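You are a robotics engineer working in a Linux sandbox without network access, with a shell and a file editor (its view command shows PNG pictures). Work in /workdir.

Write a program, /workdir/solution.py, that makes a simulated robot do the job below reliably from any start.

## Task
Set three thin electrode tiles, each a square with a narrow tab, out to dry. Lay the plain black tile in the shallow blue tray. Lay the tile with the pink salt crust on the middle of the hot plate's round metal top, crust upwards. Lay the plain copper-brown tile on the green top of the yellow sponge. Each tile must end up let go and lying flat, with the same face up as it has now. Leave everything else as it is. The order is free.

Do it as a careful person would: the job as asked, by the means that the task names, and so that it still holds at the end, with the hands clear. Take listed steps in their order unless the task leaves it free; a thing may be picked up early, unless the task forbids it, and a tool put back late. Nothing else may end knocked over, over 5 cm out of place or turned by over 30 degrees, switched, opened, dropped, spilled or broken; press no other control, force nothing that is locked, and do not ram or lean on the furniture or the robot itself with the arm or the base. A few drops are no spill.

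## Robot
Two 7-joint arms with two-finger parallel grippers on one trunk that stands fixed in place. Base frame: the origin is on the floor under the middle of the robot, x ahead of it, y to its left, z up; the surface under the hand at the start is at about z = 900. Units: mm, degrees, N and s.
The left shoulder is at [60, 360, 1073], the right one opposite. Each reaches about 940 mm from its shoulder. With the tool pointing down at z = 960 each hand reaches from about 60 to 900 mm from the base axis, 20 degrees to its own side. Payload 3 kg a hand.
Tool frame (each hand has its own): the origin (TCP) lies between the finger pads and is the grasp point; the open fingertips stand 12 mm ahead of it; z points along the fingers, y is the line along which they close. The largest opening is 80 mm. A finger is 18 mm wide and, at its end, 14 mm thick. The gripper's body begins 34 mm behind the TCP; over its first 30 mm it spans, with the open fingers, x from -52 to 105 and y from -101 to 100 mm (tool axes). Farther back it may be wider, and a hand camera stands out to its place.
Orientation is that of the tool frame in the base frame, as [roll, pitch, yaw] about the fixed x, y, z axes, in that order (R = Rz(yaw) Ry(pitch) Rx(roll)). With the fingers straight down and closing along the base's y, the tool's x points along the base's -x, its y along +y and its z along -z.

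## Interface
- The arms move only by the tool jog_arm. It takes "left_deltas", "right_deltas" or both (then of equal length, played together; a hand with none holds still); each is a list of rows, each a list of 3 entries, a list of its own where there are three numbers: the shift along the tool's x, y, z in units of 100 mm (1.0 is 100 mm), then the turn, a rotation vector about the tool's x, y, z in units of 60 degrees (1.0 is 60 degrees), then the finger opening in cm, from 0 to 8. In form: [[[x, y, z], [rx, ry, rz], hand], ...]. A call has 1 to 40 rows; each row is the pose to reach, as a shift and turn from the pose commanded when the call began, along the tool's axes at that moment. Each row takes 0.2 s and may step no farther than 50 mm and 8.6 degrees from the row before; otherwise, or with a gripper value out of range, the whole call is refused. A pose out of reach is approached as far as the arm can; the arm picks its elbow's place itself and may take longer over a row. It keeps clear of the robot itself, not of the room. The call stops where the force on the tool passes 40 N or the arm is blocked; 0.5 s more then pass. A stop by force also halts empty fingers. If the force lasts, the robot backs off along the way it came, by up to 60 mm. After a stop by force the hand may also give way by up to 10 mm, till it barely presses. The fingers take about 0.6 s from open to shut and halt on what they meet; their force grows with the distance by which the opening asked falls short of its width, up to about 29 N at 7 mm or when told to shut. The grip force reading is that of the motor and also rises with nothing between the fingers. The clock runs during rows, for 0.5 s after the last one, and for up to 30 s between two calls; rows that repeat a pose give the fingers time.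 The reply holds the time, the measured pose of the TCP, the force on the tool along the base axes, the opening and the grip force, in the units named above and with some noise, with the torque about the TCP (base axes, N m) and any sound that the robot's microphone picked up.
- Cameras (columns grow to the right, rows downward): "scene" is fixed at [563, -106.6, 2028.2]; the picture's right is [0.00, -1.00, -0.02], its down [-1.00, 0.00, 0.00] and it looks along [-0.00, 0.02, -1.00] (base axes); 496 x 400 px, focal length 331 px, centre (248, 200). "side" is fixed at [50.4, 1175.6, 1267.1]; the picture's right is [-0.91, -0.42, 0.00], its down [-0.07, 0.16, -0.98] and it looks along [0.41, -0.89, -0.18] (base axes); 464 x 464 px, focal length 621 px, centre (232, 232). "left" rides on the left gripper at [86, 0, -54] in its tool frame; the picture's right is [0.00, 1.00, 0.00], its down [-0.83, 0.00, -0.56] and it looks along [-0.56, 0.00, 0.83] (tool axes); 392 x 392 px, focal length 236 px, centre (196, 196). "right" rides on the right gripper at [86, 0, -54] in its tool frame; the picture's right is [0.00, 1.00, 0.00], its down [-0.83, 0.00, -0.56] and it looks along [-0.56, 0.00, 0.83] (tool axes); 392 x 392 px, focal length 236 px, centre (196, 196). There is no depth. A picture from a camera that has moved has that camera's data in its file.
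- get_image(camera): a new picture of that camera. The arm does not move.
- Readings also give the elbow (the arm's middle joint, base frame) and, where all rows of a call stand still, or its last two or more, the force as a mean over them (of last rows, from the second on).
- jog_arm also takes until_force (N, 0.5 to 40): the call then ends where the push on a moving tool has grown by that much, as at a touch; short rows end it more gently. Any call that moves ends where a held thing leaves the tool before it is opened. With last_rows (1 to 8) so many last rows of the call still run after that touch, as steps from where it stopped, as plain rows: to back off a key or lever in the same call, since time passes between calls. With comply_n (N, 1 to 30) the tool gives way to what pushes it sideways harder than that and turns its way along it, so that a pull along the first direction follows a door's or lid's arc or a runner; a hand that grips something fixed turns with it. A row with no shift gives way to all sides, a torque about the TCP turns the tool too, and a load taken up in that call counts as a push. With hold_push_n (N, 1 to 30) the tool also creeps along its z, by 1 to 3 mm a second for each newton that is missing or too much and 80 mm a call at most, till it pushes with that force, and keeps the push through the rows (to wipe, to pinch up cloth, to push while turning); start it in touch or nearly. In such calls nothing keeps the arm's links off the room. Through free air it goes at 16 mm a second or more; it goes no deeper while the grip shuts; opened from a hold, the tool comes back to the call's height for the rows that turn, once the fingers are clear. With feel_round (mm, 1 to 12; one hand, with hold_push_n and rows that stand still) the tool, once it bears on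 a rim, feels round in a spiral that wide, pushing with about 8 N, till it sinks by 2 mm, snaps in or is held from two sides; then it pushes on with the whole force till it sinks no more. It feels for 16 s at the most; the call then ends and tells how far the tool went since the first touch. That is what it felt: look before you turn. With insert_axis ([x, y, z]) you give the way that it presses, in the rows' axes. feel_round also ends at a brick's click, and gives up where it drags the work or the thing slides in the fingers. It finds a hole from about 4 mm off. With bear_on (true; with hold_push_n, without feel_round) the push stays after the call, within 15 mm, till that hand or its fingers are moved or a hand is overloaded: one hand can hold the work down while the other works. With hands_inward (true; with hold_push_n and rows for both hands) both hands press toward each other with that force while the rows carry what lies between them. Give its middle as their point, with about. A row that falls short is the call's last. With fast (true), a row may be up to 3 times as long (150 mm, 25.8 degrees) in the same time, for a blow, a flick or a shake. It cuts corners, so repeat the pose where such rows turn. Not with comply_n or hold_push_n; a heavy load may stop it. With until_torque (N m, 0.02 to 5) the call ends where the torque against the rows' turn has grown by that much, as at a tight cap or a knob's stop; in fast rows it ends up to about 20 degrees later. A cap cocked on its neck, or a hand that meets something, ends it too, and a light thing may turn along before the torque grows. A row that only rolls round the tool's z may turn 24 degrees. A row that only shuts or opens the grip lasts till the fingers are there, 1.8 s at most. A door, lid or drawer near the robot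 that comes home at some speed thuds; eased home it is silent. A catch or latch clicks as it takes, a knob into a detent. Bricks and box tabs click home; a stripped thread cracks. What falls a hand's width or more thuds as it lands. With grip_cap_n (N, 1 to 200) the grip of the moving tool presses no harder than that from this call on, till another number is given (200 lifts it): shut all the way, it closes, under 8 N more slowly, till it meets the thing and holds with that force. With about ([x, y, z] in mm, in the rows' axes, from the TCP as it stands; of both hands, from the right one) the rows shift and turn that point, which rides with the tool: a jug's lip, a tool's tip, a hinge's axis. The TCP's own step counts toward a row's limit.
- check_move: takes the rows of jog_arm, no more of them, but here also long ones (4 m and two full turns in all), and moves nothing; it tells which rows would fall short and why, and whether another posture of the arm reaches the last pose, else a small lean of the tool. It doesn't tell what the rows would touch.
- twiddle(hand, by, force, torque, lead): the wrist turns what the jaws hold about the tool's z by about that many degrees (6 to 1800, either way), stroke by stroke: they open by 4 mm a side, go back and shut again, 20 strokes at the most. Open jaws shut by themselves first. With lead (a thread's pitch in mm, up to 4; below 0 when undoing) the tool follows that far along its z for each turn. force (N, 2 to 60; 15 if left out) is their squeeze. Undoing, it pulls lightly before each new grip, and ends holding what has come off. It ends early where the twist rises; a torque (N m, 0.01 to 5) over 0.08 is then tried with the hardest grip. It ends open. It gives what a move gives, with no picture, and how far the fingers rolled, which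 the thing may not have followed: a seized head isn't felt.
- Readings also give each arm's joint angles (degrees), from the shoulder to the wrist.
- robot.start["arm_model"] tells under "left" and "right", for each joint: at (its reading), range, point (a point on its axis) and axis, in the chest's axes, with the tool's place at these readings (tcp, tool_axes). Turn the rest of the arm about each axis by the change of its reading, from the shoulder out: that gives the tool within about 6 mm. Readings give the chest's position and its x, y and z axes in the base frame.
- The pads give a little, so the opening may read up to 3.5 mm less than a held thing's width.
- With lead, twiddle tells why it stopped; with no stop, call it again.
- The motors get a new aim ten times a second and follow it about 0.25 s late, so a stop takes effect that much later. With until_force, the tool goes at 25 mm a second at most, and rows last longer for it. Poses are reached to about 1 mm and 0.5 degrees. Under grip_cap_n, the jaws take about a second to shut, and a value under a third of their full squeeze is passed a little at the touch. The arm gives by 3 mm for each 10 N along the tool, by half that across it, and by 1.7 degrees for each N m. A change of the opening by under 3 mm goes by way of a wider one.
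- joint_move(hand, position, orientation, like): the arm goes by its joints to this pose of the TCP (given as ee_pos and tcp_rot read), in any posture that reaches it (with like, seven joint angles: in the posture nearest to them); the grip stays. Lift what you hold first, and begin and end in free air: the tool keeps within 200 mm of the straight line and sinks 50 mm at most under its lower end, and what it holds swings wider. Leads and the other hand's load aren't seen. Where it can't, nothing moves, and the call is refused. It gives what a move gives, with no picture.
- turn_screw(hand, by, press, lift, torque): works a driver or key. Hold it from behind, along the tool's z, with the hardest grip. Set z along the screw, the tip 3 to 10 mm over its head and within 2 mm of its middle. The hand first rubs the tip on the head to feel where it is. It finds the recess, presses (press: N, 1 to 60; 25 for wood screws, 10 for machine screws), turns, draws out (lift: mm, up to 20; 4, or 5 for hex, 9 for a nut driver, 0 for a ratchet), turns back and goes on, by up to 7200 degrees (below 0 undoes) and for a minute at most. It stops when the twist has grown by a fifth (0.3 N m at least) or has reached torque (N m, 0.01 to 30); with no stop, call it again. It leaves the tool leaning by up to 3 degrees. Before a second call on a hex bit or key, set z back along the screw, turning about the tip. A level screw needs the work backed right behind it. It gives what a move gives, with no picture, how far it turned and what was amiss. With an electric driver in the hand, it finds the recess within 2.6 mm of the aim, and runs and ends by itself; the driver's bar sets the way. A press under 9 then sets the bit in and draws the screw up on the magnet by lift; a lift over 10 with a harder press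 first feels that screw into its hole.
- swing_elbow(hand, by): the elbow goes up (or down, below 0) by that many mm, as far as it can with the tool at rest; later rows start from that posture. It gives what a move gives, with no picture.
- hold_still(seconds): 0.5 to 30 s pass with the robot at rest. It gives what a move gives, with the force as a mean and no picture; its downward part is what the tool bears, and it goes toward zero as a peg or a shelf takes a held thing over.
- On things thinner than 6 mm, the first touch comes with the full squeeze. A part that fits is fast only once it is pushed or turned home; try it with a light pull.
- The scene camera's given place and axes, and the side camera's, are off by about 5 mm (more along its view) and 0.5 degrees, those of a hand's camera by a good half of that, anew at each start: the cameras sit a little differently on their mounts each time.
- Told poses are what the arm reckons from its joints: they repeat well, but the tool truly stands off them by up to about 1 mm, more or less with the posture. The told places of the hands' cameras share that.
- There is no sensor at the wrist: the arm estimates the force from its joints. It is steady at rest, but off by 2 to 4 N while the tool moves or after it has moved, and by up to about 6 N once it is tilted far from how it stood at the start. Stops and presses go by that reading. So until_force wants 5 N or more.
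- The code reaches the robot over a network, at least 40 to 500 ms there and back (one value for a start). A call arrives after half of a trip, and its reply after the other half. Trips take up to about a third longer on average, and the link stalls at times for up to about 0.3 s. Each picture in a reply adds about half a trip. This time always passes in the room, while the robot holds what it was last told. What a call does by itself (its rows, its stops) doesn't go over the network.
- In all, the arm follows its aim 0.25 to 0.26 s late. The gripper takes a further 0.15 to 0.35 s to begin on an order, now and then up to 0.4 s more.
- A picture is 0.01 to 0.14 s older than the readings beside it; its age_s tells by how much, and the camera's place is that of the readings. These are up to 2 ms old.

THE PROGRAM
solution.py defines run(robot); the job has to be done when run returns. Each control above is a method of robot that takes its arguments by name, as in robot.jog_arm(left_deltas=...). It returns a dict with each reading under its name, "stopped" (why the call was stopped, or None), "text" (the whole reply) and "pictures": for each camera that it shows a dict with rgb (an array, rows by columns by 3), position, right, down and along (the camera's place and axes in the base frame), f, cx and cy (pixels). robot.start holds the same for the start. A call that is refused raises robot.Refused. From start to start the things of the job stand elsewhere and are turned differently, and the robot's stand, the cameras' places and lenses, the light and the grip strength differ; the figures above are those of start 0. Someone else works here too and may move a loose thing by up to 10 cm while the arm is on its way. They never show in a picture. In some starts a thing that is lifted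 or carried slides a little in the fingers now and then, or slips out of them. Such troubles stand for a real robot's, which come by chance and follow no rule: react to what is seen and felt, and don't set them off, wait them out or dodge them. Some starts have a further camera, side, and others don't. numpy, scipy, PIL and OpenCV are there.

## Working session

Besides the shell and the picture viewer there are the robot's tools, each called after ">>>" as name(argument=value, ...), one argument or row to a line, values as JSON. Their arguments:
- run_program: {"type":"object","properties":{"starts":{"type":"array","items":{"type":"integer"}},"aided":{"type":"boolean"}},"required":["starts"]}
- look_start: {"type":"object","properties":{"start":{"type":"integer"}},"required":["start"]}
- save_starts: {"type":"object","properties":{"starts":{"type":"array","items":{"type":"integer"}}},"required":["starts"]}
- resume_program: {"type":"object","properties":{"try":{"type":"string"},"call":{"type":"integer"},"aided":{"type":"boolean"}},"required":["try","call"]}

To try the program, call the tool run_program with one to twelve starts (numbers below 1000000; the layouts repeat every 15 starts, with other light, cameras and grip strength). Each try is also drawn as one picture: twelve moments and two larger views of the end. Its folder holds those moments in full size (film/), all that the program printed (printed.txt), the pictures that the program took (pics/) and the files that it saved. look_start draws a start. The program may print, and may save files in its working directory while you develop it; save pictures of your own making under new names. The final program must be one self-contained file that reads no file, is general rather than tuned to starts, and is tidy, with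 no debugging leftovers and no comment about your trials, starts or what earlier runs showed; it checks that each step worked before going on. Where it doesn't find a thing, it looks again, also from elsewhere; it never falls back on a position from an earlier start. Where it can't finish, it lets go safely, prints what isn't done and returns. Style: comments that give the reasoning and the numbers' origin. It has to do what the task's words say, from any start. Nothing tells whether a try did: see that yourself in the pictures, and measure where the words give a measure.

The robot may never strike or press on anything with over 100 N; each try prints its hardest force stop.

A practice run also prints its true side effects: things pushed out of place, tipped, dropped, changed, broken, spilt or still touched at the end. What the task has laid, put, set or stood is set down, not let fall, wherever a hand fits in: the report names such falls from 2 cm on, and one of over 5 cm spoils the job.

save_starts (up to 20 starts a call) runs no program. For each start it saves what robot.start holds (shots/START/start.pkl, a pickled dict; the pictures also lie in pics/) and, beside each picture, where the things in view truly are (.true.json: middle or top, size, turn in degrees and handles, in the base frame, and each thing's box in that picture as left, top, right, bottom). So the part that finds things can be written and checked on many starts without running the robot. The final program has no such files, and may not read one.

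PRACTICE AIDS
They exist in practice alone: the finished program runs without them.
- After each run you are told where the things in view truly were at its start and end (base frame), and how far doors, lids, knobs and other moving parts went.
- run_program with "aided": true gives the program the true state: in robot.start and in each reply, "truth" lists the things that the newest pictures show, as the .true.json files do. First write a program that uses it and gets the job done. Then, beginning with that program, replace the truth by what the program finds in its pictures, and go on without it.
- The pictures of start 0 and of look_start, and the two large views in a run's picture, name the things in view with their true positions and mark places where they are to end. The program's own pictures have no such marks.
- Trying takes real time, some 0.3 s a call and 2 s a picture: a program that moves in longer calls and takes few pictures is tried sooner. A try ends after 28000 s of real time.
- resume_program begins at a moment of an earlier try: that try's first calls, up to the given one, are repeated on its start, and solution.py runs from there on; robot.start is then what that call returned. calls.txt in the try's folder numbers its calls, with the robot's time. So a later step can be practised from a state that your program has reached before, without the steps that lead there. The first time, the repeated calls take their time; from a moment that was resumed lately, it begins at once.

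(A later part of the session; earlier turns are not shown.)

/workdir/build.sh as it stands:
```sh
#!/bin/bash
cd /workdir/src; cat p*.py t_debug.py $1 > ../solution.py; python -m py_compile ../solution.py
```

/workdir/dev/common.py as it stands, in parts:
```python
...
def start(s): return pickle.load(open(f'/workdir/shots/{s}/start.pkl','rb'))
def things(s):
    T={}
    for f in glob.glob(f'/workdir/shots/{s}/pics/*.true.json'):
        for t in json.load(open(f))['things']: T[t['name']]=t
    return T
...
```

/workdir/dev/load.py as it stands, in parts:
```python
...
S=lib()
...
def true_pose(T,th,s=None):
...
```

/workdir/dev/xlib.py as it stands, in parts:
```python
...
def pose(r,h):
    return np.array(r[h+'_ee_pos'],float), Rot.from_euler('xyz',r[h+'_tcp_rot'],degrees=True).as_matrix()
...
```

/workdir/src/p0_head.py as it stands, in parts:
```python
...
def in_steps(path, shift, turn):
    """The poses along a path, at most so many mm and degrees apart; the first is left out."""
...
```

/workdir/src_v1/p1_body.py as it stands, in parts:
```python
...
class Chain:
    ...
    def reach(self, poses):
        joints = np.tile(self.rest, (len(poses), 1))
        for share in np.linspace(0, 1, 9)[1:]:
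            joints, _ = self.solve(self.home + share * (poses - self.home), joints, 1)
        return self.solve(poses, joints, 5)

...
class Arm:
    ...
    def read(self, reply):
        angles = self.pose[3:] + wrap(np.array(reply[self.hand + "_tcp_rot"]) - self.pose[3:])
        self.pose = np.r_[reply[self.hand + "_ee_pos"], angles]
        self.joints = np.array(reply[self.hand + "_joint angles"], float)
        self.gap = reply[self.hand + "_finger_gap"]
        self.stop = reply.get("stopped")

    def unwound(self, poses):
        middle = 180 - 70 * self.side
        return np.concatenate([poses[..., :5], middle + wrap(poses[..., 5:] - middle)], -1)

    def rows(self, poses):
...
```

```bash
cd /workdir; cat src/p2_view.py src/p3_find.py src/t_debug.py; cat dev/lg.sh dev/plib.py
```

```text
class View:
    def __init__(self, picture, hidden=()):
        self.rgb = picture["rgb"]
        self.lens = np.array([[picture["f"], 0, picture["cx"] - 0.5],
                              [0, picture["f"], picture["cy"] - 0.5], [0, 0, 1]])
        axes = np.array([picture[k] for k in ("right", "down", "along")], float)
        self.told = np.array(picture["position"], float), Rotation.from_matrix(axes).as_matrix()
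        self.correct(np.zeros(6))
        self.clear = np.zeros(self.rgb.shape[:2], np.uint8)
        self.clear[2:-2, 2:-2] = 1
        for points in hidden:
            self.hide(points)

    def hide(self, points):
        cv2.fillConvexPoly(self.clear, cv2.convexHull(self.project(points).round().astype(np.int32)), 0)

    def prepare(self, mount, grey):
        self.correct(mount)
        self.grey, self.edges = grey, edges(self)

    def correct(self, mount):
        position, axes = self.told
        self.position = position + mount[:3] @ axes
        self.axes = Rotation.from_rotvec(mount[3:], degrees=True).as_matrix() @ axes
        self.matrix = self.lens @ np.c_[self.axes, -self.axes @ self.position]

    def project(self, points):
        matrix = self.matrix.astype(points.dtype)
        q = points @ matrix[:, :3].T + matrix[:, 3]
        return q[..., :2] / np.maximum(q[..., 2:], 1)

    def rays(self, pixels):
        return unit(np.c_[pixels, np.ones(len(pixels))] @ np.linalg.inv(self.matrix[:, :3]).T)

    def onto(self, image, grid, z):
        """An image of this view laid onto a grid (rows along x) in the level plane at z."""
        plane = [[0, grid.cell, grid.x], [grid.cell, 0, grid.y], [0, 0, z], [0, 0, 1]]
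        return cv2.warpPerspective(image, self.matrix @ plane, grid.shape[::-1],
                                   flags=cv2.INTER_LINEAR | cv2.WARP_INVERSE_MAP)


@dataclass
class Grid:
    x: float
    y: float
    cell: float
    shape: tuple

    def index(self, points):
        return (points[..., :2] - [self.x, self.y]) / self.cell

    def places(self):
        return np.moveaxis(np.indices(self.shape), 0, -1) * self.cell + [self.x, self.y]


def sample(image, pixels):
    """Bilinear look-up at any array of pixels; zero outside the image."""
    flat = pixels.reshape(-1, 2).astype(np.float32)
    padded = np.r_[flat, np.zeros((-len(flat) % 4096, 2), np.float32)].reshape(-1, 4096, 2)
    values = cv2.remap(image, padded, None, cv2.INTER_LINEAR)
    return values.reshape(-1, *image.shape[2:])[:len(flat)].reshape(pixels.shape[:-1] + image.shape[2:])


def finger_shapes(pose, gap):
    """Corner points of the two fingers, a little enlarged, to blank them in a picture."""
    return [placed(np.array([(x, side * (gap / 2 + y), z) for x in (-14, 14)
                             for y, z in ((-4, 16), (19, 16), (-4, -22), (34, -34))]), pose)
            for side in (-1, 1)]


def calibrate(views):
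    sift = cv2.SIFT_create(900, contrastThreshold=0.012)
    marks = [sift.detectAndCompute(cv2.cvtColor(v.rgb, cv2.COLOR_RGB2GRAY), v.clear) for v in views]
    # OpenCV's SIFT gives its points a quarter pixel too far right and down.
    marks = [(v, np.array([k.pt for k in keys]) - 0.25, looks)
             for v, (keys, looks) in zip(views, marks) if len(keys) > 1]
    pairs = []
    for (a, u, a_looks), (b, v, b_looks) in combinations(marks, 2):
        matches = [(m.queryIdx, m.trainIdx) for m, rival in cv2.BFMatcher().knnMatch(a_looks, b_looks, 2)
                   if m.distance < 0.75 * rival.distance]
        if len(matches) < 6:
            continue
        u, v = u[np.array(matches)[:, 0]], v[np.array(matches)[:, 1]]
        points = cv2.triangulatePoints(a.matrix, b.matrix, u.T, v.T)
        points = (points[:3] / points[3]).T
        good = (np.abs(points[:, 2] - BENCH - 40) < 65) & (np.linalg.norm(a.project(points) - u, axis=1) < 8)
        if good.sum() >= 6:
            pairs.append((a, b, u[good], v[good]))

    def misses(mount):
        for view in views:
            view.correct(mount)
        gaps = [unit(np.cross(a.rays(u), b.rays(v))) @ (a.position - b.position) for a, b, u, v in pairs]
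        return np.concatenate(gaps + [mount / [3, 3, 3, 0.3, 0.3, 0.3]])

    mount = np.zeros(6)
    for scale in (3, 0.7):
        mount = least_squares(misses, mount, loss="cauchy", f_scale=scale).x
    return mount


def polygon(corners, margin):
    """Points and outward normals along the sides of a counter-clockwise polygon, off its corners."""
    corners, samples = np.array(corners, float), []
    for a, b in zip(corners, np.roll(corners, -1, 0)):
        length, along = np.linalg.norm(b - a), unit(b - a)
        for s in np.linspace(margin, length - margin, round(length / 4)):
            samples.append((*(a + s * along), along[1], -along[0]))
    return np.array(samples)


def oblong(length, width):
    return [(x * length / 2, y * width / 2) for x, y in ((1, -1), (1, 1), (-1, 1), (-1, -1))]


@dataclass(eq=False)
class Thing:
    name: str
    corners: list
    outline: np.ndarray
    height: float
    colour: callable
    period: int = 360
    hollow: float = 0
    taper: float = 0


def tile(name, thickness, colour):
    corners = [(31, -31), (31, -5), (68, -5), (68, 5), (31, 5), (31, 31), (-31, 31), (-31, -31)]
    return Thing(name, corners, polygon(corners, 3), thickness, colour)


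def round_thing(name, radius, height, colour=None, hollow=0):
    return Thing(name, radius * RING, np.c_[radius * RING, RING], height, colour, 1, hollow)


RING = np.array([(np.cos(a), np.sin(a)) for a in np.radians(np.arange(0, 360, 6))])
BLACK = tile("black tile", 3, lambda r, b, v: (v < -0.3) & (np.abs(r) < 0.16) & (np.abs(b) < 0.2))
SALT = tile("salt tile", 1, lambda r, b, v: (r > 0.1) & (r < 0.5) & (b > -0.09) & (b < 0.2))
COPPER = tile("copper tile", 1, lambda r, b, v: ((r > 0.25) & (b < -0.2) & (b > -0.9))
              | ((v > 0.15) & (r - b > 0.2)) | (v > 9))
TRAY = Thing("blue tray", oblong(110, 75), polygon(oblong(109.4, 74.4), 11), 21,
             lambda r, b, v: (r < -0.1) & (b > 0.18), 180, 17, 2)
SPONGE = Thing("sponge", oblong(94, 63), polygon(oblong(94, 63), 8), 32,
               lambda r, b, v: (r < -0.25) & (b < -0.12), 180)
PLATE = round_thing("hot plate", 65, 80, lambda r, b, v: (np.abs(r) < 0.15) & (np.abs(b) < 0.2))
TARGETS = {COPPER: SPONGE, SALT: PLATE, BLACK: TRAY}
TILES = tuple(TARGETS)


def colours(view, thing):
    """Where the view shows the thing's colour, judged against the bench's grey."""
    smooth = cv2.GaussianBlur(view.rgb.astype(np.float32), (0, 0), 1.5)
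    red, green, blue = np.moveaxis(np.log((smooth + 4) / (view.grey + 4)), -1, 0)
    value = np.where(smooth[..., :2].min(-1) > 240, 10, (red + green + blue) / 3)
    return thing.colour(red - green, blue - green, value)


def edges(view):
    zoom = np.clip(250 / (view.position[2] - BENCH), 1, 3.5)
    image = cv2.GaussianBlur(np.sqrt(view.rgb.astype(np.float32) + 8), (0, 0), 0.7 * zoom)
    image = image @ np.float32([[1, 1, 1], [1, -1, 0], [0.5, 0.5, -1]]).T
    slope = cv2.Sobel(image, -1, 1, 0) + 1j * cv2.Sobel(image, -1, 0, 1)
    doubled = ndimage.gaussian_filter((slope ** 2).sum(-1), 0.8 * zoom)
    power = ndimage.gaussian_filter((np.abs(slope) ** 2).sum(-1), 0.8 * zoom)
    doubled /= power + 2 * np.median(power)
    rows, columns = np.indices(power.shape)
    across = np.exp(0.5j * np.angle(doubled))
    lines = np.stack([across.real, across.imag, -across.real * columns - across.imag * rows], -1)
    normal = lines @ view.matrix[:, :2] @ [1, 1j]
    level = np.abs(doubled) * np.exp(2j * np.angle(normal))
    x, y, w = view.matrix[:, 2]
    upright = -(doubled * np.exp(-2j * np.angle(x - columns * w + 1j * (y - rows * w)))).real
    return np.float32(np.stack([level.real, level.imag, upright], -1) * view.clear[..., None])


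def flat(x, y, z, yaw):
    return np.array([x, y, z, 0, 0, yaw], float)


def search(thing, views, grid, top):
    """The best match of the thing's outline and colour in a level plane: its score and pose."""
    total = np.zeros((*grid.shape, 4), np.float32)
    for view in views:
        layers = np.dstack([view.edges[..., :2], colours(view, thing) * view.clear, view.clear])
        total += view.onto(layers, grid, top)
    mean = total[..., :3] / (total[..., 3:] + 0.15 * len(views) ** 0.5)
    tint = cv2.blur(mean[..., 2], (round(48 / grid.cell),) * 2)
    lines = cv2.GaussianBlur(mean[..., :2], (0, 0), 0.6)
    half = int(72 / grid.cell)
    best = 0, None
    for yaw in range(0, thing.period, 4):
        points, normals = (thing.outline[:, ::2] + 1j * thing.outline[:, 1::2]).T * np.exp(1j * np.radians(yaw))
        kernel = np.zeros((2 * half + 1,) * 2, np.complex64)
        cells = np.round([points.real / grid.cell, points.imag / grid.cell]).astype(int) + half
        np.add.at(kernel, tuple(cells), normals ** 2 / len(points))
        score = np.minimum(1, tint / 0.6) * sum(
            cv2.filter2D(lines[..., i], -1, part, borderType=cv2.BORDER_CONSTANT)
            for i, part in enumerate((kernel.real, kernel.imag)))
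        if score.max() > best[0]:
            i, j = np.unravel_index(score.argmax(), score.shape)
            best = score.max(), flat(grid.x + i * grid.cell, grid.y + j * grid.cell, top, yaw)
    return best


def trace(thing, view, pose, reach):
    """Edge points found near the outline: which of its points they belong to, and their rays."""
    points, normals = thing.outline[:, :2], thing.outline[:, 2:]
    offsets = np.arange(-reach - 2, reach + 2.1, 0.25)
    eye = (view.position - pose[:3]) @ axes_of(pose)
    foot = (((eye[:2] - points) * normals).sum(1) / eye[2] > thing.taper / thing.height) & (thing is not PLATE)
    marks = np.c_[points - thing.taper * foot[:, None] * normals, -thing.height * foot]
    probes = marks[:, None] + offsets[:, None] * np.pad(normals, ((0, 0), (0, 1)))[:, None]
    pixels = view.project(placed(probes, pose))
    profile = np.log(sample(view.rgb.astype(np.float32), pixels) + 12)
    if thing is TRAY:
        profile = profile[..., 2:] - profile[..., :1]
    pixel_size = np.linalg.norm(eye) / view.lens[0, 0]
    slope = np.linalg.norm(ndimage.gaussian_filter1d(profile, max(2, 2.5 * pixel_size), 1, 1), axis=-1)
    peak = (slope * np.exp(-(offsets / (1.3 * reach)) ** 2)).argmax(1)
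    index = np.arange(len(points))
    seen = sample(view.clear, pixels).min(1) > 0
    good = seen & (np.abs(offsets[peak]) < reach) & (slope[index, peak] * 4 * max(1, pixel_size) > 0.025)
    return marks[good], normals[good], view.rays(pixels[index, peak][good]), seen.sum()


def refine(thing, views, pose, free=(0, 1, 5)):
    """Fit the free entries of the pose to the edges; gives it and the share of outline confirmed."""
    pose, free = pose.copy(), list(free)

    def misses(values, traces):
        pose[free] = values
        axes, gaps = axes_of(pose), []
        for view, (marks, normals, rays, _) in zip(views, traces):
            eye, rays = (view.position - pose[:3]) @ axes, rays @ axes
            hits = eye[:2] + rays[:, :2] * ((marks[:, 2] - eye[2]) / rays[:, 2])[:, None]
            gaps.append(((hits - marks[:, :2]) * normals).sum(1))
        return np.concatenate(gaps)

    for reach in (5, 3, 2):
        traces = [trace(thing, view, pose, reach) for view in views]
        if sum(len(t[0]) for t in traces) < 12:
            return pose, 0
        fit = least_squares(misses, pose[free], args=(traces,), loss="cauchy", f_scale=reach / 5)
        gaps = misses(fit.x, traces)
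    return pose, np.sum(np.abs(gaps) < 1) / sum(t[3] for t in traces)


def find(thing, views, grid, tops, least=0.3):
    """The thing's pose, its top lying in one of these levels; None where the views don't show it."""
    if not views:
        return None
    score, pose = max((search(thing, views, grid, top) for top in tops), key=lambda match: match[0])
    if score < least:
        return None
    pose, share = refine(thing, views, pose)
    if thing in TILES and 1 < len(views) < 10:
        loose, loose_share = refine(thing, views, pose, range(6))
        if loose_share > share + 0.08 and (np.hypot(*loose[3:5]) > 6 or abs(loose[2] - pose[2]) > 3):
            pose, share = loose, loose_share
            pose[3:5] *= np.hypot(*pose[3:5]) > 6
    return pose if share > 0.5 else None


import time as _t, pickle as _pk, traceback as _tb
_L = open('log.txt', 'w'); _D = [0]; _S = {'truth': {}, 'n': 0, 't': 0}; _P = []
np.set_printoptions(suppress=True, linewidth=200, precision=1)
_N = {'black tile': 'graphite electrode', 'salt tile': 'salt-crusted titanium electrode', 'copper tile': 'copper electrode', 'blue tray': 'parts tray', 'sponge': 'sponge', 'beaker': 'small beaker'}
def _f(a):
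    if isinstance(a, Thing): return a.name.split()[0]
    if isinstance(a, Arm): return a.hand[0]
    if isinstance(a, Grip): return 'grip%d/%d' % (a.width, a.depth)
    if isinstance(a, Way): return 'way(%.0f to %s %s)' % (a.cost, _f(a.track[-1]), _f(a.clearance))
    if isinstance(a, Slide): return 'slide(%s %.0f to %s hold %s)' % (a.arm.hand[0], a.worth, _f(a.track[-1]), _f(a.hold))
    if isinstance(a, np.ndarray): return '[' + ' '.join('%.0f' % v for v in a) + ']' if a.ndim == 1 else 'arr'
    if isinstance(a, float): return '%.2f' % a
    if isinstance(a, tuple): return '(' + ','.join(map(_f, a)) + ')'
    if isinstance(a, (list, Job, Room, Grid)) or callable(a): return ''
    return str(a)
def _log(*a): print('%4.0f' % _S['t'], ' ' * _D[0], *a, file=_L, flush=True)
def _err(thing, pose):
    t = _S['truth'].get(_N.get(thing.name))
    if not t: return ''
    c = np.array(t['centre'], float); y = t.get('yaw', 0)
    if thing.height < 5: y -= 90; c[:2] -= 18.5 * np.array([np.cos(np.radians(y)), np.sin(np.radians(y))])
    return 'err %.1f %.1f %.1f z%.1f' % (pose[0] - c[0], pose[1] - c[1], wrap(pose[5] - y, 90 if thing is SPONGE else thing.period), c[2])
def _wrap(owner, name, head=True, extra=None):
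    f = owner[name] if isinstance(owner, dict) else getattr(owner, name)
    def g(*a, **k):
        text = name + ' ' + ' '.join(filter(None, map(_f, a)))
        if head: _log(text)
        _D[0] += 1
        try: r = f(*a, **k)
        finally: _D[0] -= 1
        if not head or r is not None: _log(*(['='] if head else [text, '=']), _f(r), extra(a, r) if extra else '')
        return r
    if isinstance(owner, dict): owner[name] = g
    else: setattr(owner, name, g)
for _n in 'survey locate slide pick set_aside lay bring_to_edge move_tray_off fetch release free_up shift_vessel move_vessel_off'.split():
    if hasattr(Job, _n): _wrap(Job, _n)
_wrap(Job, 'go', False, lambda a, r: 'q4 %.0f' % a[1].joints[3])
_wrap(Job, 'lower', False, lambda a, r: a[1].stop and 'touch')
_wrap(globals(), 'way_out', False); _wrap(globals(), 'plan_drag', False)
_wrap(Grip, 'best', False); _wrap(globals(), 'plan_slide', False)
_search = search
def search(*a):
    r = _search(*a); _S['score'] = max(_S['score'], r[0]); return r
_refine = refine
def refine(*a):
    r = _refine(*a); _S['share'].append('%.2f' % r[1]); return r
_find = find
def find(thing, views, grid, tops, *a):
    _S['score'] = 0; _S['share'] = []; r = _find(thing, views, grid, tops, *a)
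    _log('find', _f(thing), len(views), '#%d' % _S['n'], '%.2f' % _S['score'], '/'.join(_S['share']), *(['NONE'] if r is None else [_f(r), _err(thing, r)]))
    if len(views) < 9: _P.append((_S['n'], thing.name, [(v.rgb, v.matrix, v.clear, v.position, v.lens, v.grey) for v in views], (grid.x, grid.y, grid.cell, grid.shape, list(tops), a), r, _S['truth'].get(_N.get(thing.name))))
    return r
class _Robot:
    def __init__(s, r): s.r = r; s.start = r.start; s.Refused = r.Refused
    def __getattr__(s, n):
        def g(**k):
            r = getattr(s.r, n)(**k); _S['t'] = r.get('time_s', _S['t']); _S['n'] += n == 'get_image'
            tr = r.get('truth')
            if tr: _S['truth'].update({t['name']: t for t in (tr['things'] if isinstance(tr, dict) else tr)})
            if n == 'check_move' and 'fall short' in r['text']: _log('CHECK', r['text'][:160])
            if n == 'joint_move': _log('JOINT', k['hand'], np.round(k['like']), r[k['hand'] + '_joint angles'])
            if r.get('stopped') and 'as much as' not in r['stopped']: _log('STOP', r['stopped'][:90])
            return r
        return g
_Room = Room.__init__
def _room(self, views, poses):
    _Room(self, views, poses); _log('room', self.edge, self.wall, [_f(p) + '%.0f' % v.corners[0, 0] for v, p in self.vessels.items() if p[0] > self.edge + 400]); _pk.dump((self.edge, self.wall, self.heights.astype('f2'), {t.name: p for t, p in poses.items()}), open('room.pkl', 'wb'))
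    _pk.dump([(v.rgb, v.lens, v.told, v.position, v.axes, v.matrix, np.packbits(v.clear), v.grey) for v in views], open('views.pkl', 'wb'))
Room.__init__ = _room
_pic = Job.picture
def _picture(self, arm):
    v = _pic(self, arm)
    if self.load: _log('inhand', _err(self.load.tile, held_at(arm.pose, self.load.hold)), 'exp z%.1f' % (held_at(arm.pose, self.load.hold)[2] - self.load.tile.height / 2), 'tilt', _S['truth'].get(_N[self.load.tile.name], {}).get('tilt'), 'gap', arm.gap)
    return v
Job.picture = _picture
_run = run
def run(robot):
    try: _run(_Robot(robot))
    except Exception: _log(_tb.format_exc()); print(_tb.format_exc()[-300:])
    _pk.dump(_P, open('looks.pkl', 'wb')); _log('END')
#!/bin/bash
# lg.sh run from to
awk -v a=${2:-0} -v b=${3:-99999} '$1>=a && $1<=b' /workdir/runs/$1/log.txt | grep -v "go .* = True\|best grip\|JOINT\|plan_slide\|  = True\|inhand" | sed 's/  */ /g; s/ 0 0 / /; s/ 180 -\?0 / /' | cut -c1-${W:-140}
from load import *
import world
from common import start
class Rob:
    def __init__(s,st): s.start=st
def setup(s,like=None):
    T=things(s); poses={th:true_pose(T,th,s) for th in (S.BLACK,S.SALT,S.COPPER,S.TRAY,S.SPONGE,S.PLATE)}
    R=S.Room.__new__(S.Room); R.poses=poses; R.bumps=np.full((1,6),9999.); R.edge,R.wall,R.heights,R.field,v=pickle.load(open(f'/tmp/room{s}.pkl','rb')); R.vessels={S.round_thing('beaker',r,h,hollow=22):p for r,h,p in v}
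    return R,{h:S.Arm(Rob(start(s)),h) for h in S.HANDS}
def true_clear(arm,s,poses,opening):
    poses=np.atleast_2d(poses); B=S.hand_balls(opening); D,N=world.sdf(S.placed(B,poses),s,('table',),True); D=(D-B[:,3:4]).min((0,1))
    q,m=arm.chain.reach(poses); c,r=arm.chain.link_balls(q); D=np.minimum(D,(world.sdf(c,s,('table',),True)[0]-r[:,None]).min((0,1)))
    return '%.0f %s'%(D.min(),N[D.argmin()])
def true_room(s):
    T=things(s); poses={th:true_pose(T,th,s) for th in (S.BLACK,S.SALT,S.COPPER,S.TRAY,S.SPONGE,S.PLATE)}
    R=S.Room.__new__(S.Room); R.poses=poses; R.bumps=np.full((1,6),9999.); o=off(s); R.edge,R.wall=354+o[0],1110+o[0]
    P=S.AREA.places()-o[:2]; H=np.zeros(S.AREA.shape)
    for x,y,r,h in world.CYL.values(): m=np.hypot(P[...,0]-x,P[...,1]-y)<r; H[m]=np.maximum(H[m],h)
    for n,(x0,x1,y0,y1,h) in world.BOX.items():
        m=(P[...,0]>=x0)&(P[...,0]<=x1)&(P[...,1]>=y0)&(P[...,1]<=y1); H[m]=np.maximum(H[m],h)
    R.heights=H; return fieldify(R),{h:S.Arm(Rob(start(s)),h) for h in S.HANDS}
def fieldify(R):
    free=S.ndimage.maximum_filter(R.heights,2)[::2,::2,None]<np.maximum(np.arange(0,420,4)-1,7); R.field=4*S.signed_distance(free); return R
def run_room(run):
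    s=int(run.split('start')[1]); e,w,H,P=pickle.load(open(f'/workdir/runs/{run}/room.pkl','rb'))
    R=S.Room.__new__(S.Room); R.edge,R.wall=e,w; R.poses={t:P[t.name] for t in S.THINGS if t.name in P}; R.bumps=np.full((1,6),9999.); R.set_heights(np.float64(H))
    return R,{h:S.Arm(Rob(start(s%15)),h) for h in S.HANDS}
np.set_printoptions(suppress=True,linewidth=220,precision=0)
```

```bash
cd /workdir; dev/lg.sh 018_start6 280 720
```

```text
 295 find copper 1 #60 0.53 1.00 [282 -247 901 109] err -0.9 -1.1 -0.3 z900.0
 299 lower l [282 -247 913 41] 5 = 0.30 touch
 301 find copper 1 #61 0.20 1.00 [257 -157 901 131] err -0.9 -1.8 0.3 z900.0
 303 find copper 1 #62 0.29 1.00 [241 -98 901 154] err -0.9 -2.2 -0.1 z900.0
 306 find copper 1 #63 0.34 1.00 [228 -45 901 176] err 0.1 -1.2 0.4 z900.0
 308 find copper 1 #64 0.53 1.00 [227 -45 901 176] err -0.5 -1.5 0.2 z900.0
 308 pick r copper grip10/6 [56 -0 5 0]
 322 find copper 1 #65 0.70 0.94 [226 -43 901 176] err -1.5 0.1 -0.2 z900.0
 328 lower r [170 -39 906 176] 0 = -0.50 None
 334 lay r
 334 go r [342 -387 958 379] = False q4 165
 334 go r [342 -387 958 379] = False q4 165
 342 find sponge 1 #66 0.46 1.00 [345 -387 932 19] err -1.6 0.2 18.8 z916.0
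 346 lower r [303 -401 945 199] = 11.29 None
 347 go r [388 -372 958 379] = False q4 173
 358 find sponge 1 #67 0.04 NONE
 358 set_aside r
 366 lower r [381 -232 913 377] = 0.09 None
 366 release r [328 -248 901 377]
 369 locate copper
 384 find copper 3 #70 0.78 0.98/0.99 [327 -248 901 17] err -0.6 0.7 -0.2 z900.0
 384 locate sponge
 396 find sponge 3 #73 0.81 0.81 [347 -386 932 19] err -0.5 0.8 18.6 z916.0
 396 fetch copper
 396 bring_to_edge copper r
 396 slide copper slide(l 24 to [228 -45 901 176] hold [-0 -0 12 -65])
 421 find copper 1 #74 0.64 1.00 [326 -249 901 17] err -1.4 -0.6 -0.5 z900.0
 426 lower l [326 -249 913 -48] 5 = 0.30 touch
 428 find copper 1 #75 0.35 1.00 [313 -223 901 57] err -2.0 -0.8 0.7 z900.0
 431 find copper 1 #76 0.33 1.00 [280 -171 901 96] err -1.5 -1.1 0.3 z900.0
 434 find copper 1 #77 0.28 1.00 [247 -108 901 135] err -0.9 -1.8 0.3 z900.0
 437 find copper 1 #78 0.32 1.00 [227 -47 901 175] err 0.5 -1.2 1.1 z900.0
 438 find copper 1 #79 0.52 1.00 [226 -46 901 175] err -0.0 -1.4 1.0 z900.0
 438 pick r copper grip10/6 [56 -0 5 0]
 453 find copper 1 #80 0.68 0.94 [226 -45 901 174] err -0.6 -0.0 0.5 z900.0
 458 lower r [170 -40 906 174] 0 = 0.30 None
 464 lay r
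 464 go r [343 -387 958 379] = False q4 164
 464 go r [343 -387 958 379] = False q4 164
 471 find sponge 1 #81 0.48 1.00 [345 -387 932 19] err -1.6 0.3 18.7 z916.0
 475 lower r [301 -402 945 199] = 12.60 None
 487 find sponge 1 #82 0.04 NONE
 487 set_aside r
 494 lower r [382 -230 913 382] = -0.00 None
 494 release r [329 -251 901 382]
 497 locate copper
 513 find copper 3 #85 0.74 1.00/0.98 [329 -250 901 22] err -0.1 0.5 -0.0 z900.0
 513 locate sponge
 530 STOP stopped in row 4 (right hand): the arm was blocked (hand on something outside); the comman
 530 go r [433 -360 1065 169 25 358] = False q4 108
 546 find sponge 3 #88 0.83 0.84 [346 -387 932 19] err -0.9 0.4 18.7 z916.0
 546 fetch copper
 546 bring_to_edge copper r
 546 slide copper slide(l 24 to [228 -45 901 176] hold [-0 -0 12 -52])
 573 find copper 1 #89 0.64 1.00 [328 -252 901 22] err -1.1 -0.8 -0.4 z900.0
 578 lower l [328 -252 913 -31] 5 = 0.40 touch
 580 find copper 1 #90 0.33 1.00 [296 -200 901 60] err -1.0 -0.9 0.5 z900.0
 583 find copper 1 #91 0.28 0.98 [261 -136 901 99] err -1.1 -2.0 0.3 z900.0
 586 find copper 1 #92 0.29 1.00 [235 -80 901 137] err -0.2 -1.4 0.2 z900.0
 588 find copper 1 #93 0.30 1.00 [226 -46 901 175] err -0.1 -0.7 0.3 z900.0
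 590 find copper 1 #94 0.53 1.00 [226 -46 901 175] err -0.5 -1.1 0.3 z900.0
 590 pick r copper grip10/6 [56 -0 5 0]
 605 find copper 1 #95 0.69 0.96 [225 -44 901 175] err -1.4 0.3 0.1 z900.0
 611 lower r [169 -39 906 175] 0 = 0.00 None
 617 lay r
 617 go r [342 -388 958 379] = False q4 164
 617 go r [342 -388 958 379] = False q4 164
 624 find sponge 1 #96 0.48 1.00 [345 -387 932 19] err -1.8 0.4 18.7 z916.0
 630 lower r [302 -402 945 199] = 0.80 None
 630 release r [355 -383 933 199]
 633 locate copper
 652 find copper 3 #99 0.74 0.98/0.97 [355 -383 933 199] err -0.9 1.0 -0.3 z933.0
 652 slide blue slide(r 27 to [295 -66 921 172] hold [-0 -0 -5 -15])
 663 find blue 1 #100 0.56 1.00 [360 -55 921 173] err -0.2 0.6 -0.2 z911.0
 667 lower r [360 -55 916 158] 5 = 0.20 touch
 669 find blue 1 #101 0.24 1.00 [325 -62 921 172] err -0.8 0.7 0.1 z911.0
 671 find blue 1 #102 0.23 1.00 [295 -66 921 172] err 0.2 0.5 1.1 z911.0
 673 find blue 1 #103 0.53 1.00 [294 -67 921 172] err -0.8 1.1 0.7 z911.0
 673 fetch salt
 673 bring_to_edge salt l
 673 slide salt slide(l 21 to [228 30 901 176] hold [-0 0 12 -111])
 695 find salt 1 #104 0.33 0.78 [544 -17 901 173] err -0.9 -1.7 0.7 z900.0
 700 lower l [544 -17 913 62] 5 = 0.30 touch
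 703 find salt 1 #105 0.18 0.63 [455 -8 901 264] err -1.8 -4.3 89.7 z900.0
 704 find salt 1 #106 0.41 0.83 [454 -6 901 174] err -1.5 -1.7 0.5 z900.0
 704 slide salt slide(l 26 to [228 33 901 176] hold [-0 -0 12 -88])
 714 find salt 1 #107 0.53 0.85 [455 -5 901 174] err -0.7 -1.3 0.2 z900.0
 719 lower l [455 -5 913 86] 5 = 0.40 touch
```

View /workdir/start0/pics/000_scene.png

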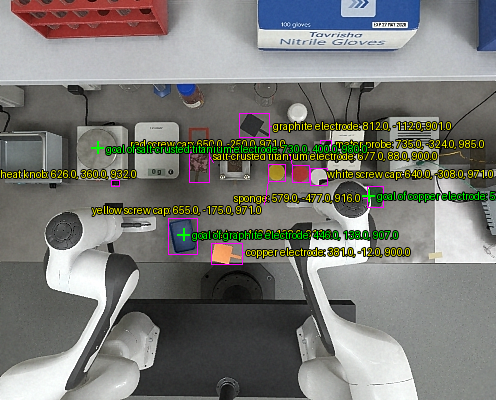

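```bash
cd /workdir; awk '$1>=494 && $1<=550' runs/018_start6/log.txt | cut -c1-220; grep -n "" runs/018_start6/calls.txt | awk -F'[ :]+' '{print}' | head -3; ls runs/018_start6 runs/018_start6/film
```

```text
 494     lower r [382 -230 913 180 0 382] = -0.00 None
 494     release r [329 -251 901 0 0 382]
 497      locate copper
 500       go r [350 -248 1006 182 13 378] = True q4 151
 504       go r [317 -193 996 157 24 414] = True q4 151
 513       go r [325 -412 1089 160 21 238] = True q4 153
 513       find copper 3 #85 0.74 1.00/0.98 [329 -250 901 0 0 22] err -0.1 0.5 -0.0 z900.0
 513    locate sponge
 516     go r [350 -411 1035 173 14 248] = True q4 159
 522     go r [353 -333 1024 202 25 130] = True q4 160
 530      STOP stopped in row 4 (right hand): the arm was blocked (hand on something outside); the comman
 530     go r [433 -360 1065 169 25 358] = False q4 108
 534     go r [330 -520 1150 180 0 180] = True q4 146
 535     JOINT right [ -9. -47. -16. 147. -12.  80. -18.] [-9.7, -47.4, -15.8, 146.7, -11.7, 79.9, -18.6]
 546     go r [433 -360 1065 169 25 358] = True q4 132
 546     find sponge 3 #88 0.83 0.84 [346 -387 932 0 0 19] err -0.9 0.4 18.7 z916.0
 546  fetch copper
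 546   bring_to_edge copper r
 546    plan_slide l copper () = slide(l 24 to [228 -45 901 0 0 176] hold [-0 -0 12 180 0 -52]) 
 546    plan_slide r copper () = slide(r -60 to [228 -46 901 0 0 176] hold [0 -0 12 180 0 68]) 
 546    slide copper slide(l 24 to [228 -45 901 0 0 176] hold [-0 -0 12 180 0 -52])
1:1 2.1 s jog_arm
2:2 4.7 s jog_arm
3:3 4.7 s get_image
runs/018_start6:
calls.txt
film
film.png
log.txt
looks.pkl
pics
printed.txt
room.pkl
solution.py
views.pkl

runs/018_start6/film:
00_0s.png
01_28s.png
02_75s.png
03_126s.png
04_157s.png
05_258s.png
06_332s.png
07_471s.png
08_586s.png
09_723s.png
10_1018s.png
11_1120s.png
```

```bash
cd /workdir; cat dev/world.py; cat dev/load.py; cat dev/common.py | head -30
```

```text
import numpy as np
from common import off
CYL={'lbeaker':(920,-140,37,95),'sbeaker':(960,-30,29,76),'bottle':(910,100,35,115),'bottlecap':(910,100,27,153),'cyl':(950,210,17,250),'cylbase':(950,210,33,10),'flask':(980,320,42,60),'flaskn':(980,320,22,145),
 'timer':(850,-245,31,62),'j1':(655,-175,26,78),'j2':(650,-250,26,78),'j3':(640,-308,26,78),'probe':(735,-324,10,165),'plate':(730,400,60,80)}
BOX={'cell':(635,735,-90,10,40),'scale':(640,830,150,300,20),'hot':(635,810,325,475,66),'meter':(665,805,-455,-335,81),'supply':(640,850,-720,-520,105),'bath':(625,780,532,728,130),
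 'wall':(1110,1300,-900,900,800),'pillar':(1075,1110,-235,-135,800),'sockR':(950,1050,-510,-420,130),'sockL':(950,1050,420,520,130),'table':(350,1100,-1500,1500,-3)}
def sdf(X,s,skip=(),names=False):
    X=X-off(s)-[0,0,900]; D=[];N=[]
    for n,(x,y,r,h) in CYL.items():
        if any(n.startswith(k) for k in skip): continue
        a=np.hypot(X[...,0]-x,X[...,1]-y)-r; b=X[...,2]-h
        D.append(np.hypot(np.maximum(a,0),np.maximum(b,0))+np.minimum(np.maximum(a,b),0)); N.append(n)
    for n,(x0,x1,y0,y1,h) in BOX.items():
        if n in skip: continue
        a=np.maximum(x0-X[...,0],X[...,0]-x1); b=np.maximum(y0-X[...,1],X[...,1]-y1); c=X[...,2]-h
        D.append(np.sqrt(np.maximum(a,0)**2+np.maximum(b,0)**2+np.maximum(c,0)**2)+np.minimum(np.maximum(np.maximum(a,b),c),0)); N.append(n)
    D=np.stack(D,-1)
    return (D,N) if names else D.min(-1)
import sys,pickle,glob,time,numpy as np,cv2
sys.path.insert(0,'/workdir/dev')
from common import off,things,save
import types
def lib(*parts):
    m=types.ModuleType('S'); sys.modules['S']=m
    fs=sorted(glob.glob('/workdir/src/p*.py'))
    for f in fs: exec(compile(open(f).read(),f,'exec'),m.__dict__)
    return m
S=lib()
def survey(s,cal=True):
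    f=sorted(glob.glob(f'/workdir/runs/*_start{s}/survey.pkl'))[-1]
    st,P=pickle.load(open(f,'rb')); V={h:[S.View(p[3],S.finger_shapes(p[1],p[2])) for p in P if p[0]==h] for h in S.HANDS}
    if cal:
        import os
        c=f.replace('/workdir/runs/','/tmp/cal_').replace('/survey','')
        if os.path.exists(c): M=pickle.load(open(c,'rb'))
        else: M={h:S.calibrate(V[h]) for h in V}; pickle.dump(M,open(c,'wb'))
        for h in V:
            for v in V[h]: v.correct(M[h])
    for h in V:
        grey=np.median(np.concatenate([v.rgb[v.clear>0][::50] for v in V[h]]),0)
        for v in V[h]: v.grey=grey; v.edges=S.edges(v)
    return st,V['left']+V['right'],S.View([p for p in P if p[0]=='scene'][0][3])

def true_pose(T,th,s=None):
    n={S.BLACK:'graphite electrode',S.SALT:'salt-crusted titanium electrode',S.COPPER:'copper electrode',S.TRAY:'parts tray',S.SPONGE:'sponge',S.PLATE:'hot plate'}[th]
    t=T.get(n); 
    if th is S.PLATE: return S.flat(*(off(s)+[730,400,980]),0)
    c=np.array(t['centre'],float)
    if th is S.SPONGE: k=np.array(t['corners']); d=k[2]-k[1]; d2=k[1]-k[0]; d=max(d,d2,key=lambda d:np.hypot(*d[:2])); return S.flat(c[0],c[1],932,np.degrees(np.arctan2(d[1],d[0])))
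    if th is S.TRAY: return S.flat(c[0],c[1],922,t['yaw'])
    y=t['yaw']-90; return S.flat(c[0]-18.5*np.cos(np.radians(y)),c[1]-18.5*np.sin(np.radians(y)),900+th.height,y)
import pickle,numpy as np,cv2,json,glob
OFF={0: (0, 0), 1: (-150, 0), 2: (-50, 50), 3: (0, 50), 4: (-50, 0), 5: (0, 0), 6: (-150, -100), 7: (-50, 50), 8: (-100, -50), 9: (-100, 50), 10: (-50, 50), 11: (-50, 50), 12: (-50, -50), 13: (-50, 0), 14: (-150, 100)}
def off(s): return np.array([*OFF[s%15],0.])
def start(s): return pickle.load(open(f'/workdir/shots/{s}/start.pkl','rb'))
def things(s):
    T={}
    for f in glob.glob(f'/workdir/shots/{s}/pics/*.true.json'):
        for t in json.load(open(f))['things']: T[t['name']]=t
    return T
def proj(pic,X):
    X=np.asarray(X,float)-pic['position']; z=X@pic['along']
    return np.stack([X@pic['right']/z*pic['f']+pic['cx']-.5,X@pic['down']/z*pic['f']+pic['cy']-.5],-1)
def ortho(pic,o,u,v,ur,vr,s=3,grid=50):
    U,V=np.meshgrid(np.arange(ur[0],ur[1],1/s),np.arange(vr[0],vr[1],1/s))
    X=np.asarray(o)+U[...,None]*np.asarray(u)+V[...,None]*np.asarray(v)
    ab=proj(pic,X).astype('f4'); ab[((X-pic['position'])@pic['along'])<=0]=-9
    im=cv2.remap(pic['rgb'],ab[...,0],ab[...,1],cv2.INTER_CUBIC)
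    if grid:
      for k in range(ur[0],ur[1]):
        if k%grid==0: im[::6,int((k-ur[0])*s)]=(255,0,0); cv2.putText(im,str(k),(int((k-ur[0])*s),10),0,.35,(0,0,255))
      for k in range(vr[0],vr[1]):
        if k%grid==0: im[int((k-vr[0])*s),::6]=(255,0,0); cv2.putText(im,str(k),(0,int((k-vr[0])*s)),0,.35,(0,0,255))
    return im
def save(im,n='/tmp/a.png'): cv2.imwrite(n,np.ascontiguousarray(im[...,::-1]))
```

```bash
cd /workdir; awk '$2>=512 && $2<=537' runs/018_start6/calls.txt; cat > /tmp/x.py <<'E'
import sys; sys.path.insert(0,'/workdir/dev')
from plib import *
for s in range(15):
    T=things(s); p={th:true_pose(T,th,s) for th in (S.BLACK,S.SALT,S.COPPER,S.TRAY,S.SPONGE)}
    print(s, *['%s %s'%(t.name[:3],q[[0,1,5]]) for t,q in p.items()], 'rS %.0f rT %.0f'%(np.hypot(p[S.SPONGE][0]-60,p[S.SPONGE][1]+360),np.hypot(p[S.TRAY][0]-60,p[S.TRAY][1]-360)))
print(start(0)['arm_model']['right']['range'])
E
python /tmp/x.py
```

```text
274 513.4 s jog_arm
275 513.5 s get_image
276 514.1 s check_move
277 515.5 s jog_arm
278 515.5 s get_image
279 515.7 s check_move
280 521.6 s jog_arm
281 521.7 s get_image
282 521.9 s check_move
283 527.5 s jog_arm
284 529.5 s jog_arm
285 529.6 s check_move
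286 534.1 s jog_arm
287 535.4 s joint_move
288 535.6 s check_move
0 bla [ 822.  -96. -122.] sal [ 695.   85. -188.] cop [ 385.    6. -102.] blu [446. 138.  12.] spo [ 579. -477.  -94.] rS 532 rT 445
1 bla [ 856. -160.   74.] sal [ 545.   84. -188.] cop [ 238. -193.  -19.] blu [280. 220. -23.] spo [ 345. -361. -162.] rS 285 rT 261
2 bla [754.  44.   2.] sal [ 645.  134. -188.] cop [ 422.  -75. -113.] blu [ 434.  264. -116.] spo [ 409. -379. -151.] rS 350 rT 386
3 bla [ 801.  -36. -263.] sal [ 695.  135. -188.] cop [ 575.  -71. -129.] blu [433. 187.  11.] spo [ 479. -435. -124.] rS 426 rT 411
4 bla [784. -77. -85.] sal [ 645.   84. -188.] cop [464.  66. -85.] blu [487. 396. -99.] spo [ 438. -512.  100.] rS 407 rT 429
5 bla [ 803.  -90. -253.] sal [ 695.   84. -188.] cop [ 440.   -9. -193.] blu [ 492.  287. -173.] spo [ 467. -444.  102.] rS 416 rT 438
6 bla [898. -83. -61.] sal [ 545.  -16. -188.] cop [ 283. -245. -251.] blu [271. -14.  -5.] spo [ 347. -387. -161.] rS 288 rT 429
7 bla [ 688. -143.   62.] sal [ 645.  134. -188.] cop [ 520.    0. -198.] blu [366.  57.  47.] spo [ 400. -427.  124.] rS 347 rT 431
8 bla [ 751.  -75. -191.] sal [ 595.   35. -188.] cop [ 406. -164.  -61.] blu [ 453.    4. -176.] spo [ 446. -449.  147.] rS 396 rT 530
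9 bla [ 698.    7. -100.] sal [ 595.  134. -188.] cop [ 334. -155.   17.] blu [446.  93. -74.] spo [ 455. -452.   96.] rS 406 rT 469
10 bla [ 780.   58. -168.] sal [ 645.  134. -188.] cop [344. 120.   8.] blu [365. 344. -81.] spo [ 359. -310.  172.] rS 303 rT 305
11 bla [751. -21.  80.] sal [ 645.  134. -188.] cop [ 477. -259.   64.] blu [514. 125.  81.] spo [ 531. -429.  131.] rS 476 rT 511
12 bla [768. -70.  32.] sal [ 645.   35. -188.] cop [ 476. -297.   60.] blu [501. 183. 109.] spo [ 352. -363.  109.] rS 292 rT 475
13 bla [ 800.    8. -104.] sal [ 645.   84. -188.] cop [ 524. -217. -247.] blu [ 496.   54. -167.] spo [ 523. -425. -138.] rS 468 rT 533
14 bla [ 896.  192. -148.] sal [ 545.  184. -188.] cop [370. -45.  -8.] blu [ 393.  215. -127.] spo [ 315. -313.  125.] rS 259 rT 363
[[-164.0, 164.0], [-99.0, 99.0], [-164.0, 164.0], [6.0, 174.0], [-164.0, 164.0], [-33.0, 179.0], [-209.0, 119.0]]
```

```bash
cd /workdir; cat > src/t_x.py <<'E'
def run(robot):
    print({k:v for k,v in robot.start.items() if k.startswith('right') and ('pos' in k or 'rot' in k or 'joint' in k or 'elbow' in k)})
    arm=Arm(robot,'right'); arm.pose=arm.unwound(arm.pose); print(arm.pose, arm.chain.reach(arm.pose[None]))
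    goal=np.array([433,-360,1065,169,25,358.])
    for p in in_steps([arm.pose,goal],45,8):
        r=robot.jog_arm(**arm.rows(p[None])); arm.pose=p.copy(); arm.read(r); print(p, arm.pose, arm.joints, r['time_s'], (arm.stop or '')[:50])
E
./build.sh t_x.py
```

```text
(no output)
```

>>> resume_program(
  try="018_start6",
  call=283,
)

```text
start 6: the program ran to its end; ended at 539 s after 15 calls; force stops 0; side effects: parts tray was pushed out of place; picture: runs/019_start6/film.png
truly, at the start (base frame, mm): graphite electrode middle [907.0, -99.0, 901.0], turned 29.0 degrees; parts tray middle [271.0, -14.0, 911.0], turned -5.0 degrees; salt-crusted titanium electrode middle [527.0, -13.0, 900.0], turned -98.0 degrees; hot plate top [580.0, 300.0, 980.0], turned -90.0 degrees; copper electrode middle [277.0, -228.0, 900.0], turned -161.0 degrees; sponge middle [347.0, -387.0, 916.0]; red screw cap middle [500.0, -350.0, 971.0], turned -90.0 degrees; white screw cap middle [490.0, -408.0, 971.0], turned -90.0 degrees; meter probe middle [585.0, -424.0, 985.0], turned -90.0 degrees; yellow screw cap middle [505.0, -275.0, 971.0], turned -90.0 degrees; red buffer jar middle [500.0, -350.0, 937.0], turned -90.0 degrees; sample jar middle [490.0, -408.0, 937.0], turned -90.0 degrees; yellow buffer jar middle [505.0, -275.0, 937.0], turned -90.0 degrees; meter power key middle [545.0, -475.0, 934.0], slid to -0.0 (shut 0.0, open 2.0); hot plate middle [573.0, 300.0, 940.0], turned -90.0 degrees; heat knob middle [476.0, 260.0, 932.0], turned to 0.0 degrees (shut 0.0, open 270.0)
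truly, at the end (base frame, mm): graphite electrode middle [907.0, -99.0, 901.0], turned 29.0 degrees; parts tray middle [360.0, -56.0, 911.0], turned -7.0 degrees; salt-crusted titanium electrode middle [527.0, -13.0, 900.0], turned -98.0 degrees; hot plate top [580.0, 300.0, 980.0], turned -90.0 degrees; copper electrode middle [346.0, -244.0, 900.0], turned 112.0 degrees; sponge middle [347.0, -387.0, 916.0]; white screw cap middle [488.0, -416.0, 973.0], turned -94.0 degrees; red screw cap middle [521.0, -376.0, 971.0], turned -71.0 degrees; yellow screw cap middle [505.0, -275.0, 971.0], turned -90.0 degrees; sample jar middle [490.0, -413.0, 939.0], turned -94.0 degrees; yellow buffer jar middle [505.0, -275.0, 937.0], turned -90.0 degrees; meter probe middle [585.0, -424.0, 985.0], turned -90.0 degrees; thumb nut middle [495.0, -180.0, 933.0], turned -90.0 degrees; calibration key middle [545.0, -525.0, 934.0], slid to -0.0 (shut 0.0, open 2.0); acidity meter middle [585.0, -480.0, 940.0], turned -90.0 degrees; thumb nut middle [575.0, -180.0, 933.0], turned -90.0 degrees
truly, parts that move: meter power key slides from 0 (shut) to 2 (open) mm: -0 at the start, -0 to -0 on the way, -0 at the end; heat knob turns from 0 (shut) to 270 (open) degrees: 0 at the start, 0 to 0 on the way, 0 at the end; bench scale tare button slides from 0 (shut) to 2 (open) mm: -0 at the start, -0 to -0 on the way, -0 at the end; calibration key slides from 0 (shut) to 2 (open) mm: -0 at the start, -0 to -0 on the way, -0 at the end; dial turns from 0 (shut) to 355 (open) degrees: 0 at the start, 0 to 0 on the way, 0 at the end
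237.6], 'right_tcp_rot': [-176.1, 25.2, -106.4], 'right_joint angles': [57.0, -15.8, -52.5, 109.4, 10.2, 67.7, -71.4], 'right_elbow': [94.1, -428.1, 1391.0], "right joints allow a turn about the tool's z of": [190.0, -180.0]}
[ 609.9 -314.3 1237.6  183.9   25.2  253.6] (array([[ 17. ,  -9.2, -17.9, 108.8,  21.5,  70.2, -79.3]]), array([0.]))
[ 598.1 -317.3 1226.1  182.9   25.2  260.6] [ 597.7 -316.8 1225.7  182.8   25.2  260.3] [ 60.1 -17.2 -55.8 110.1  10.   70.7 -77.9] 528.2 
[ 586.3 -320.4 1214.6  181.9   25.2  267.5] [ 586.9 -321.1 1214.7  181.7   25.2  267.5] [ 61.7 -17.2 -58.3 110.   10.7  74.6 -85.6] 529.0 
[ 574.5 -323.4 1203.1  180.9   25.2  274.5] [ 574.5 -323.1 1203.3  181.1   25.1  274.4] [ 62.8 -17.7 -59.7 110.7  10.2  77.6 -92.1] 529.7 
[ 562.7 -326.5 1191.6  179.9   25.1  281.4] [ 562.  -327.3 1191.6  179.9   25.1  281.7] [ 64.4 -17.4 -61.9 110.7   9.7  81.4 -99.4] 530.5 
[ 550.9 -329.5 1180.1  178.9   25.1  288.4] [ 550.9 -329.9 1180.3  178.7   25.2  288.4] [  65.9  -16.9  -63.7  110.8    8.9   84.7 -105.9] 531.2 
[ 539.1 -332.6 1168.6  177.9   25.1  295.4] [ 539.4 -332.3 1168.5  178.3   25.   295.4] [  66.8  -17.3  -64.4  111.8    7.    86.6 -112. ] 532.1 
[ 527.3 -335.6 1157.1  176.9   25.1  302.3] [ 527.5 -334.3 1156.8  176.8   25.2  302. ] [  69.5  -17.6  -66.6  112.2    4.8   89.5 -117.4] 532.8 
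[ 515.6 -338.7 1145.5  176.    25.1  309.3] [ 515.  -340.1 1146.   175.9   25.4  309.3] [  70.5  -18.   -67.3  113.1    2.2   91.8 -123.7] 533.6 
[ 503.8 -341.7 1134.   175.    25.1  316.2] [ 504.  -341.8 1134.1  175.    24.7  316.5] [  71.1  -18.6  -66.9  114.7   -1.2   92.7 -129.1] 534.3 
[ 492.  -344.8 1122.5  174.    25.1  323.2] [ 491.6 -345.1 1122.2  174.1   25.2  323.3] [  71.5  -19.5  -66.5  116.5   -4.2   93.9 -134.3] 535.1 
[ 480.2 -347.8 1111.   173.    25.1  330.2] [ 480.9 -346.9 1110.3  172.6   25.2  329.9] [  72.2  -20.   -66.   118.3   -7.6   94.7 -139.1] 535.8 
[ 468.4 -350.9 1099.5  172.    25.   337.1] [ 468.  -350.6 1100.3  172.    24.9  336.9] [  71.5  -22.3  -64.   121.2  -11.9   94.8 -143.1] 536.6 
[ 456.6 -353.9 1088.   171.    25.   344.1] [ 457.1 -354.5 1088.   171.    25.2  344. ] [  72.7  -24.6  -63.7  123.7  -16.6   95.2 -147.1] 537.3 
[ 444.8 -357.  1076.5  170.    25.   351. ] [ 444.5 -356.7 1076.1  170.1   24.7  351.2] [  71.8  -27.1  -61.3  127.5  -21.3   94.6 -150.7] 538.2 
[ 433. -360. 1065.  169.   25.  358.] [ 432.8 -360.1 1065.5  169.2   25.2  358.1] [  71.4  -29.1  -59.8  130.7  -25.3   94.6 -154.7] 538.9
```

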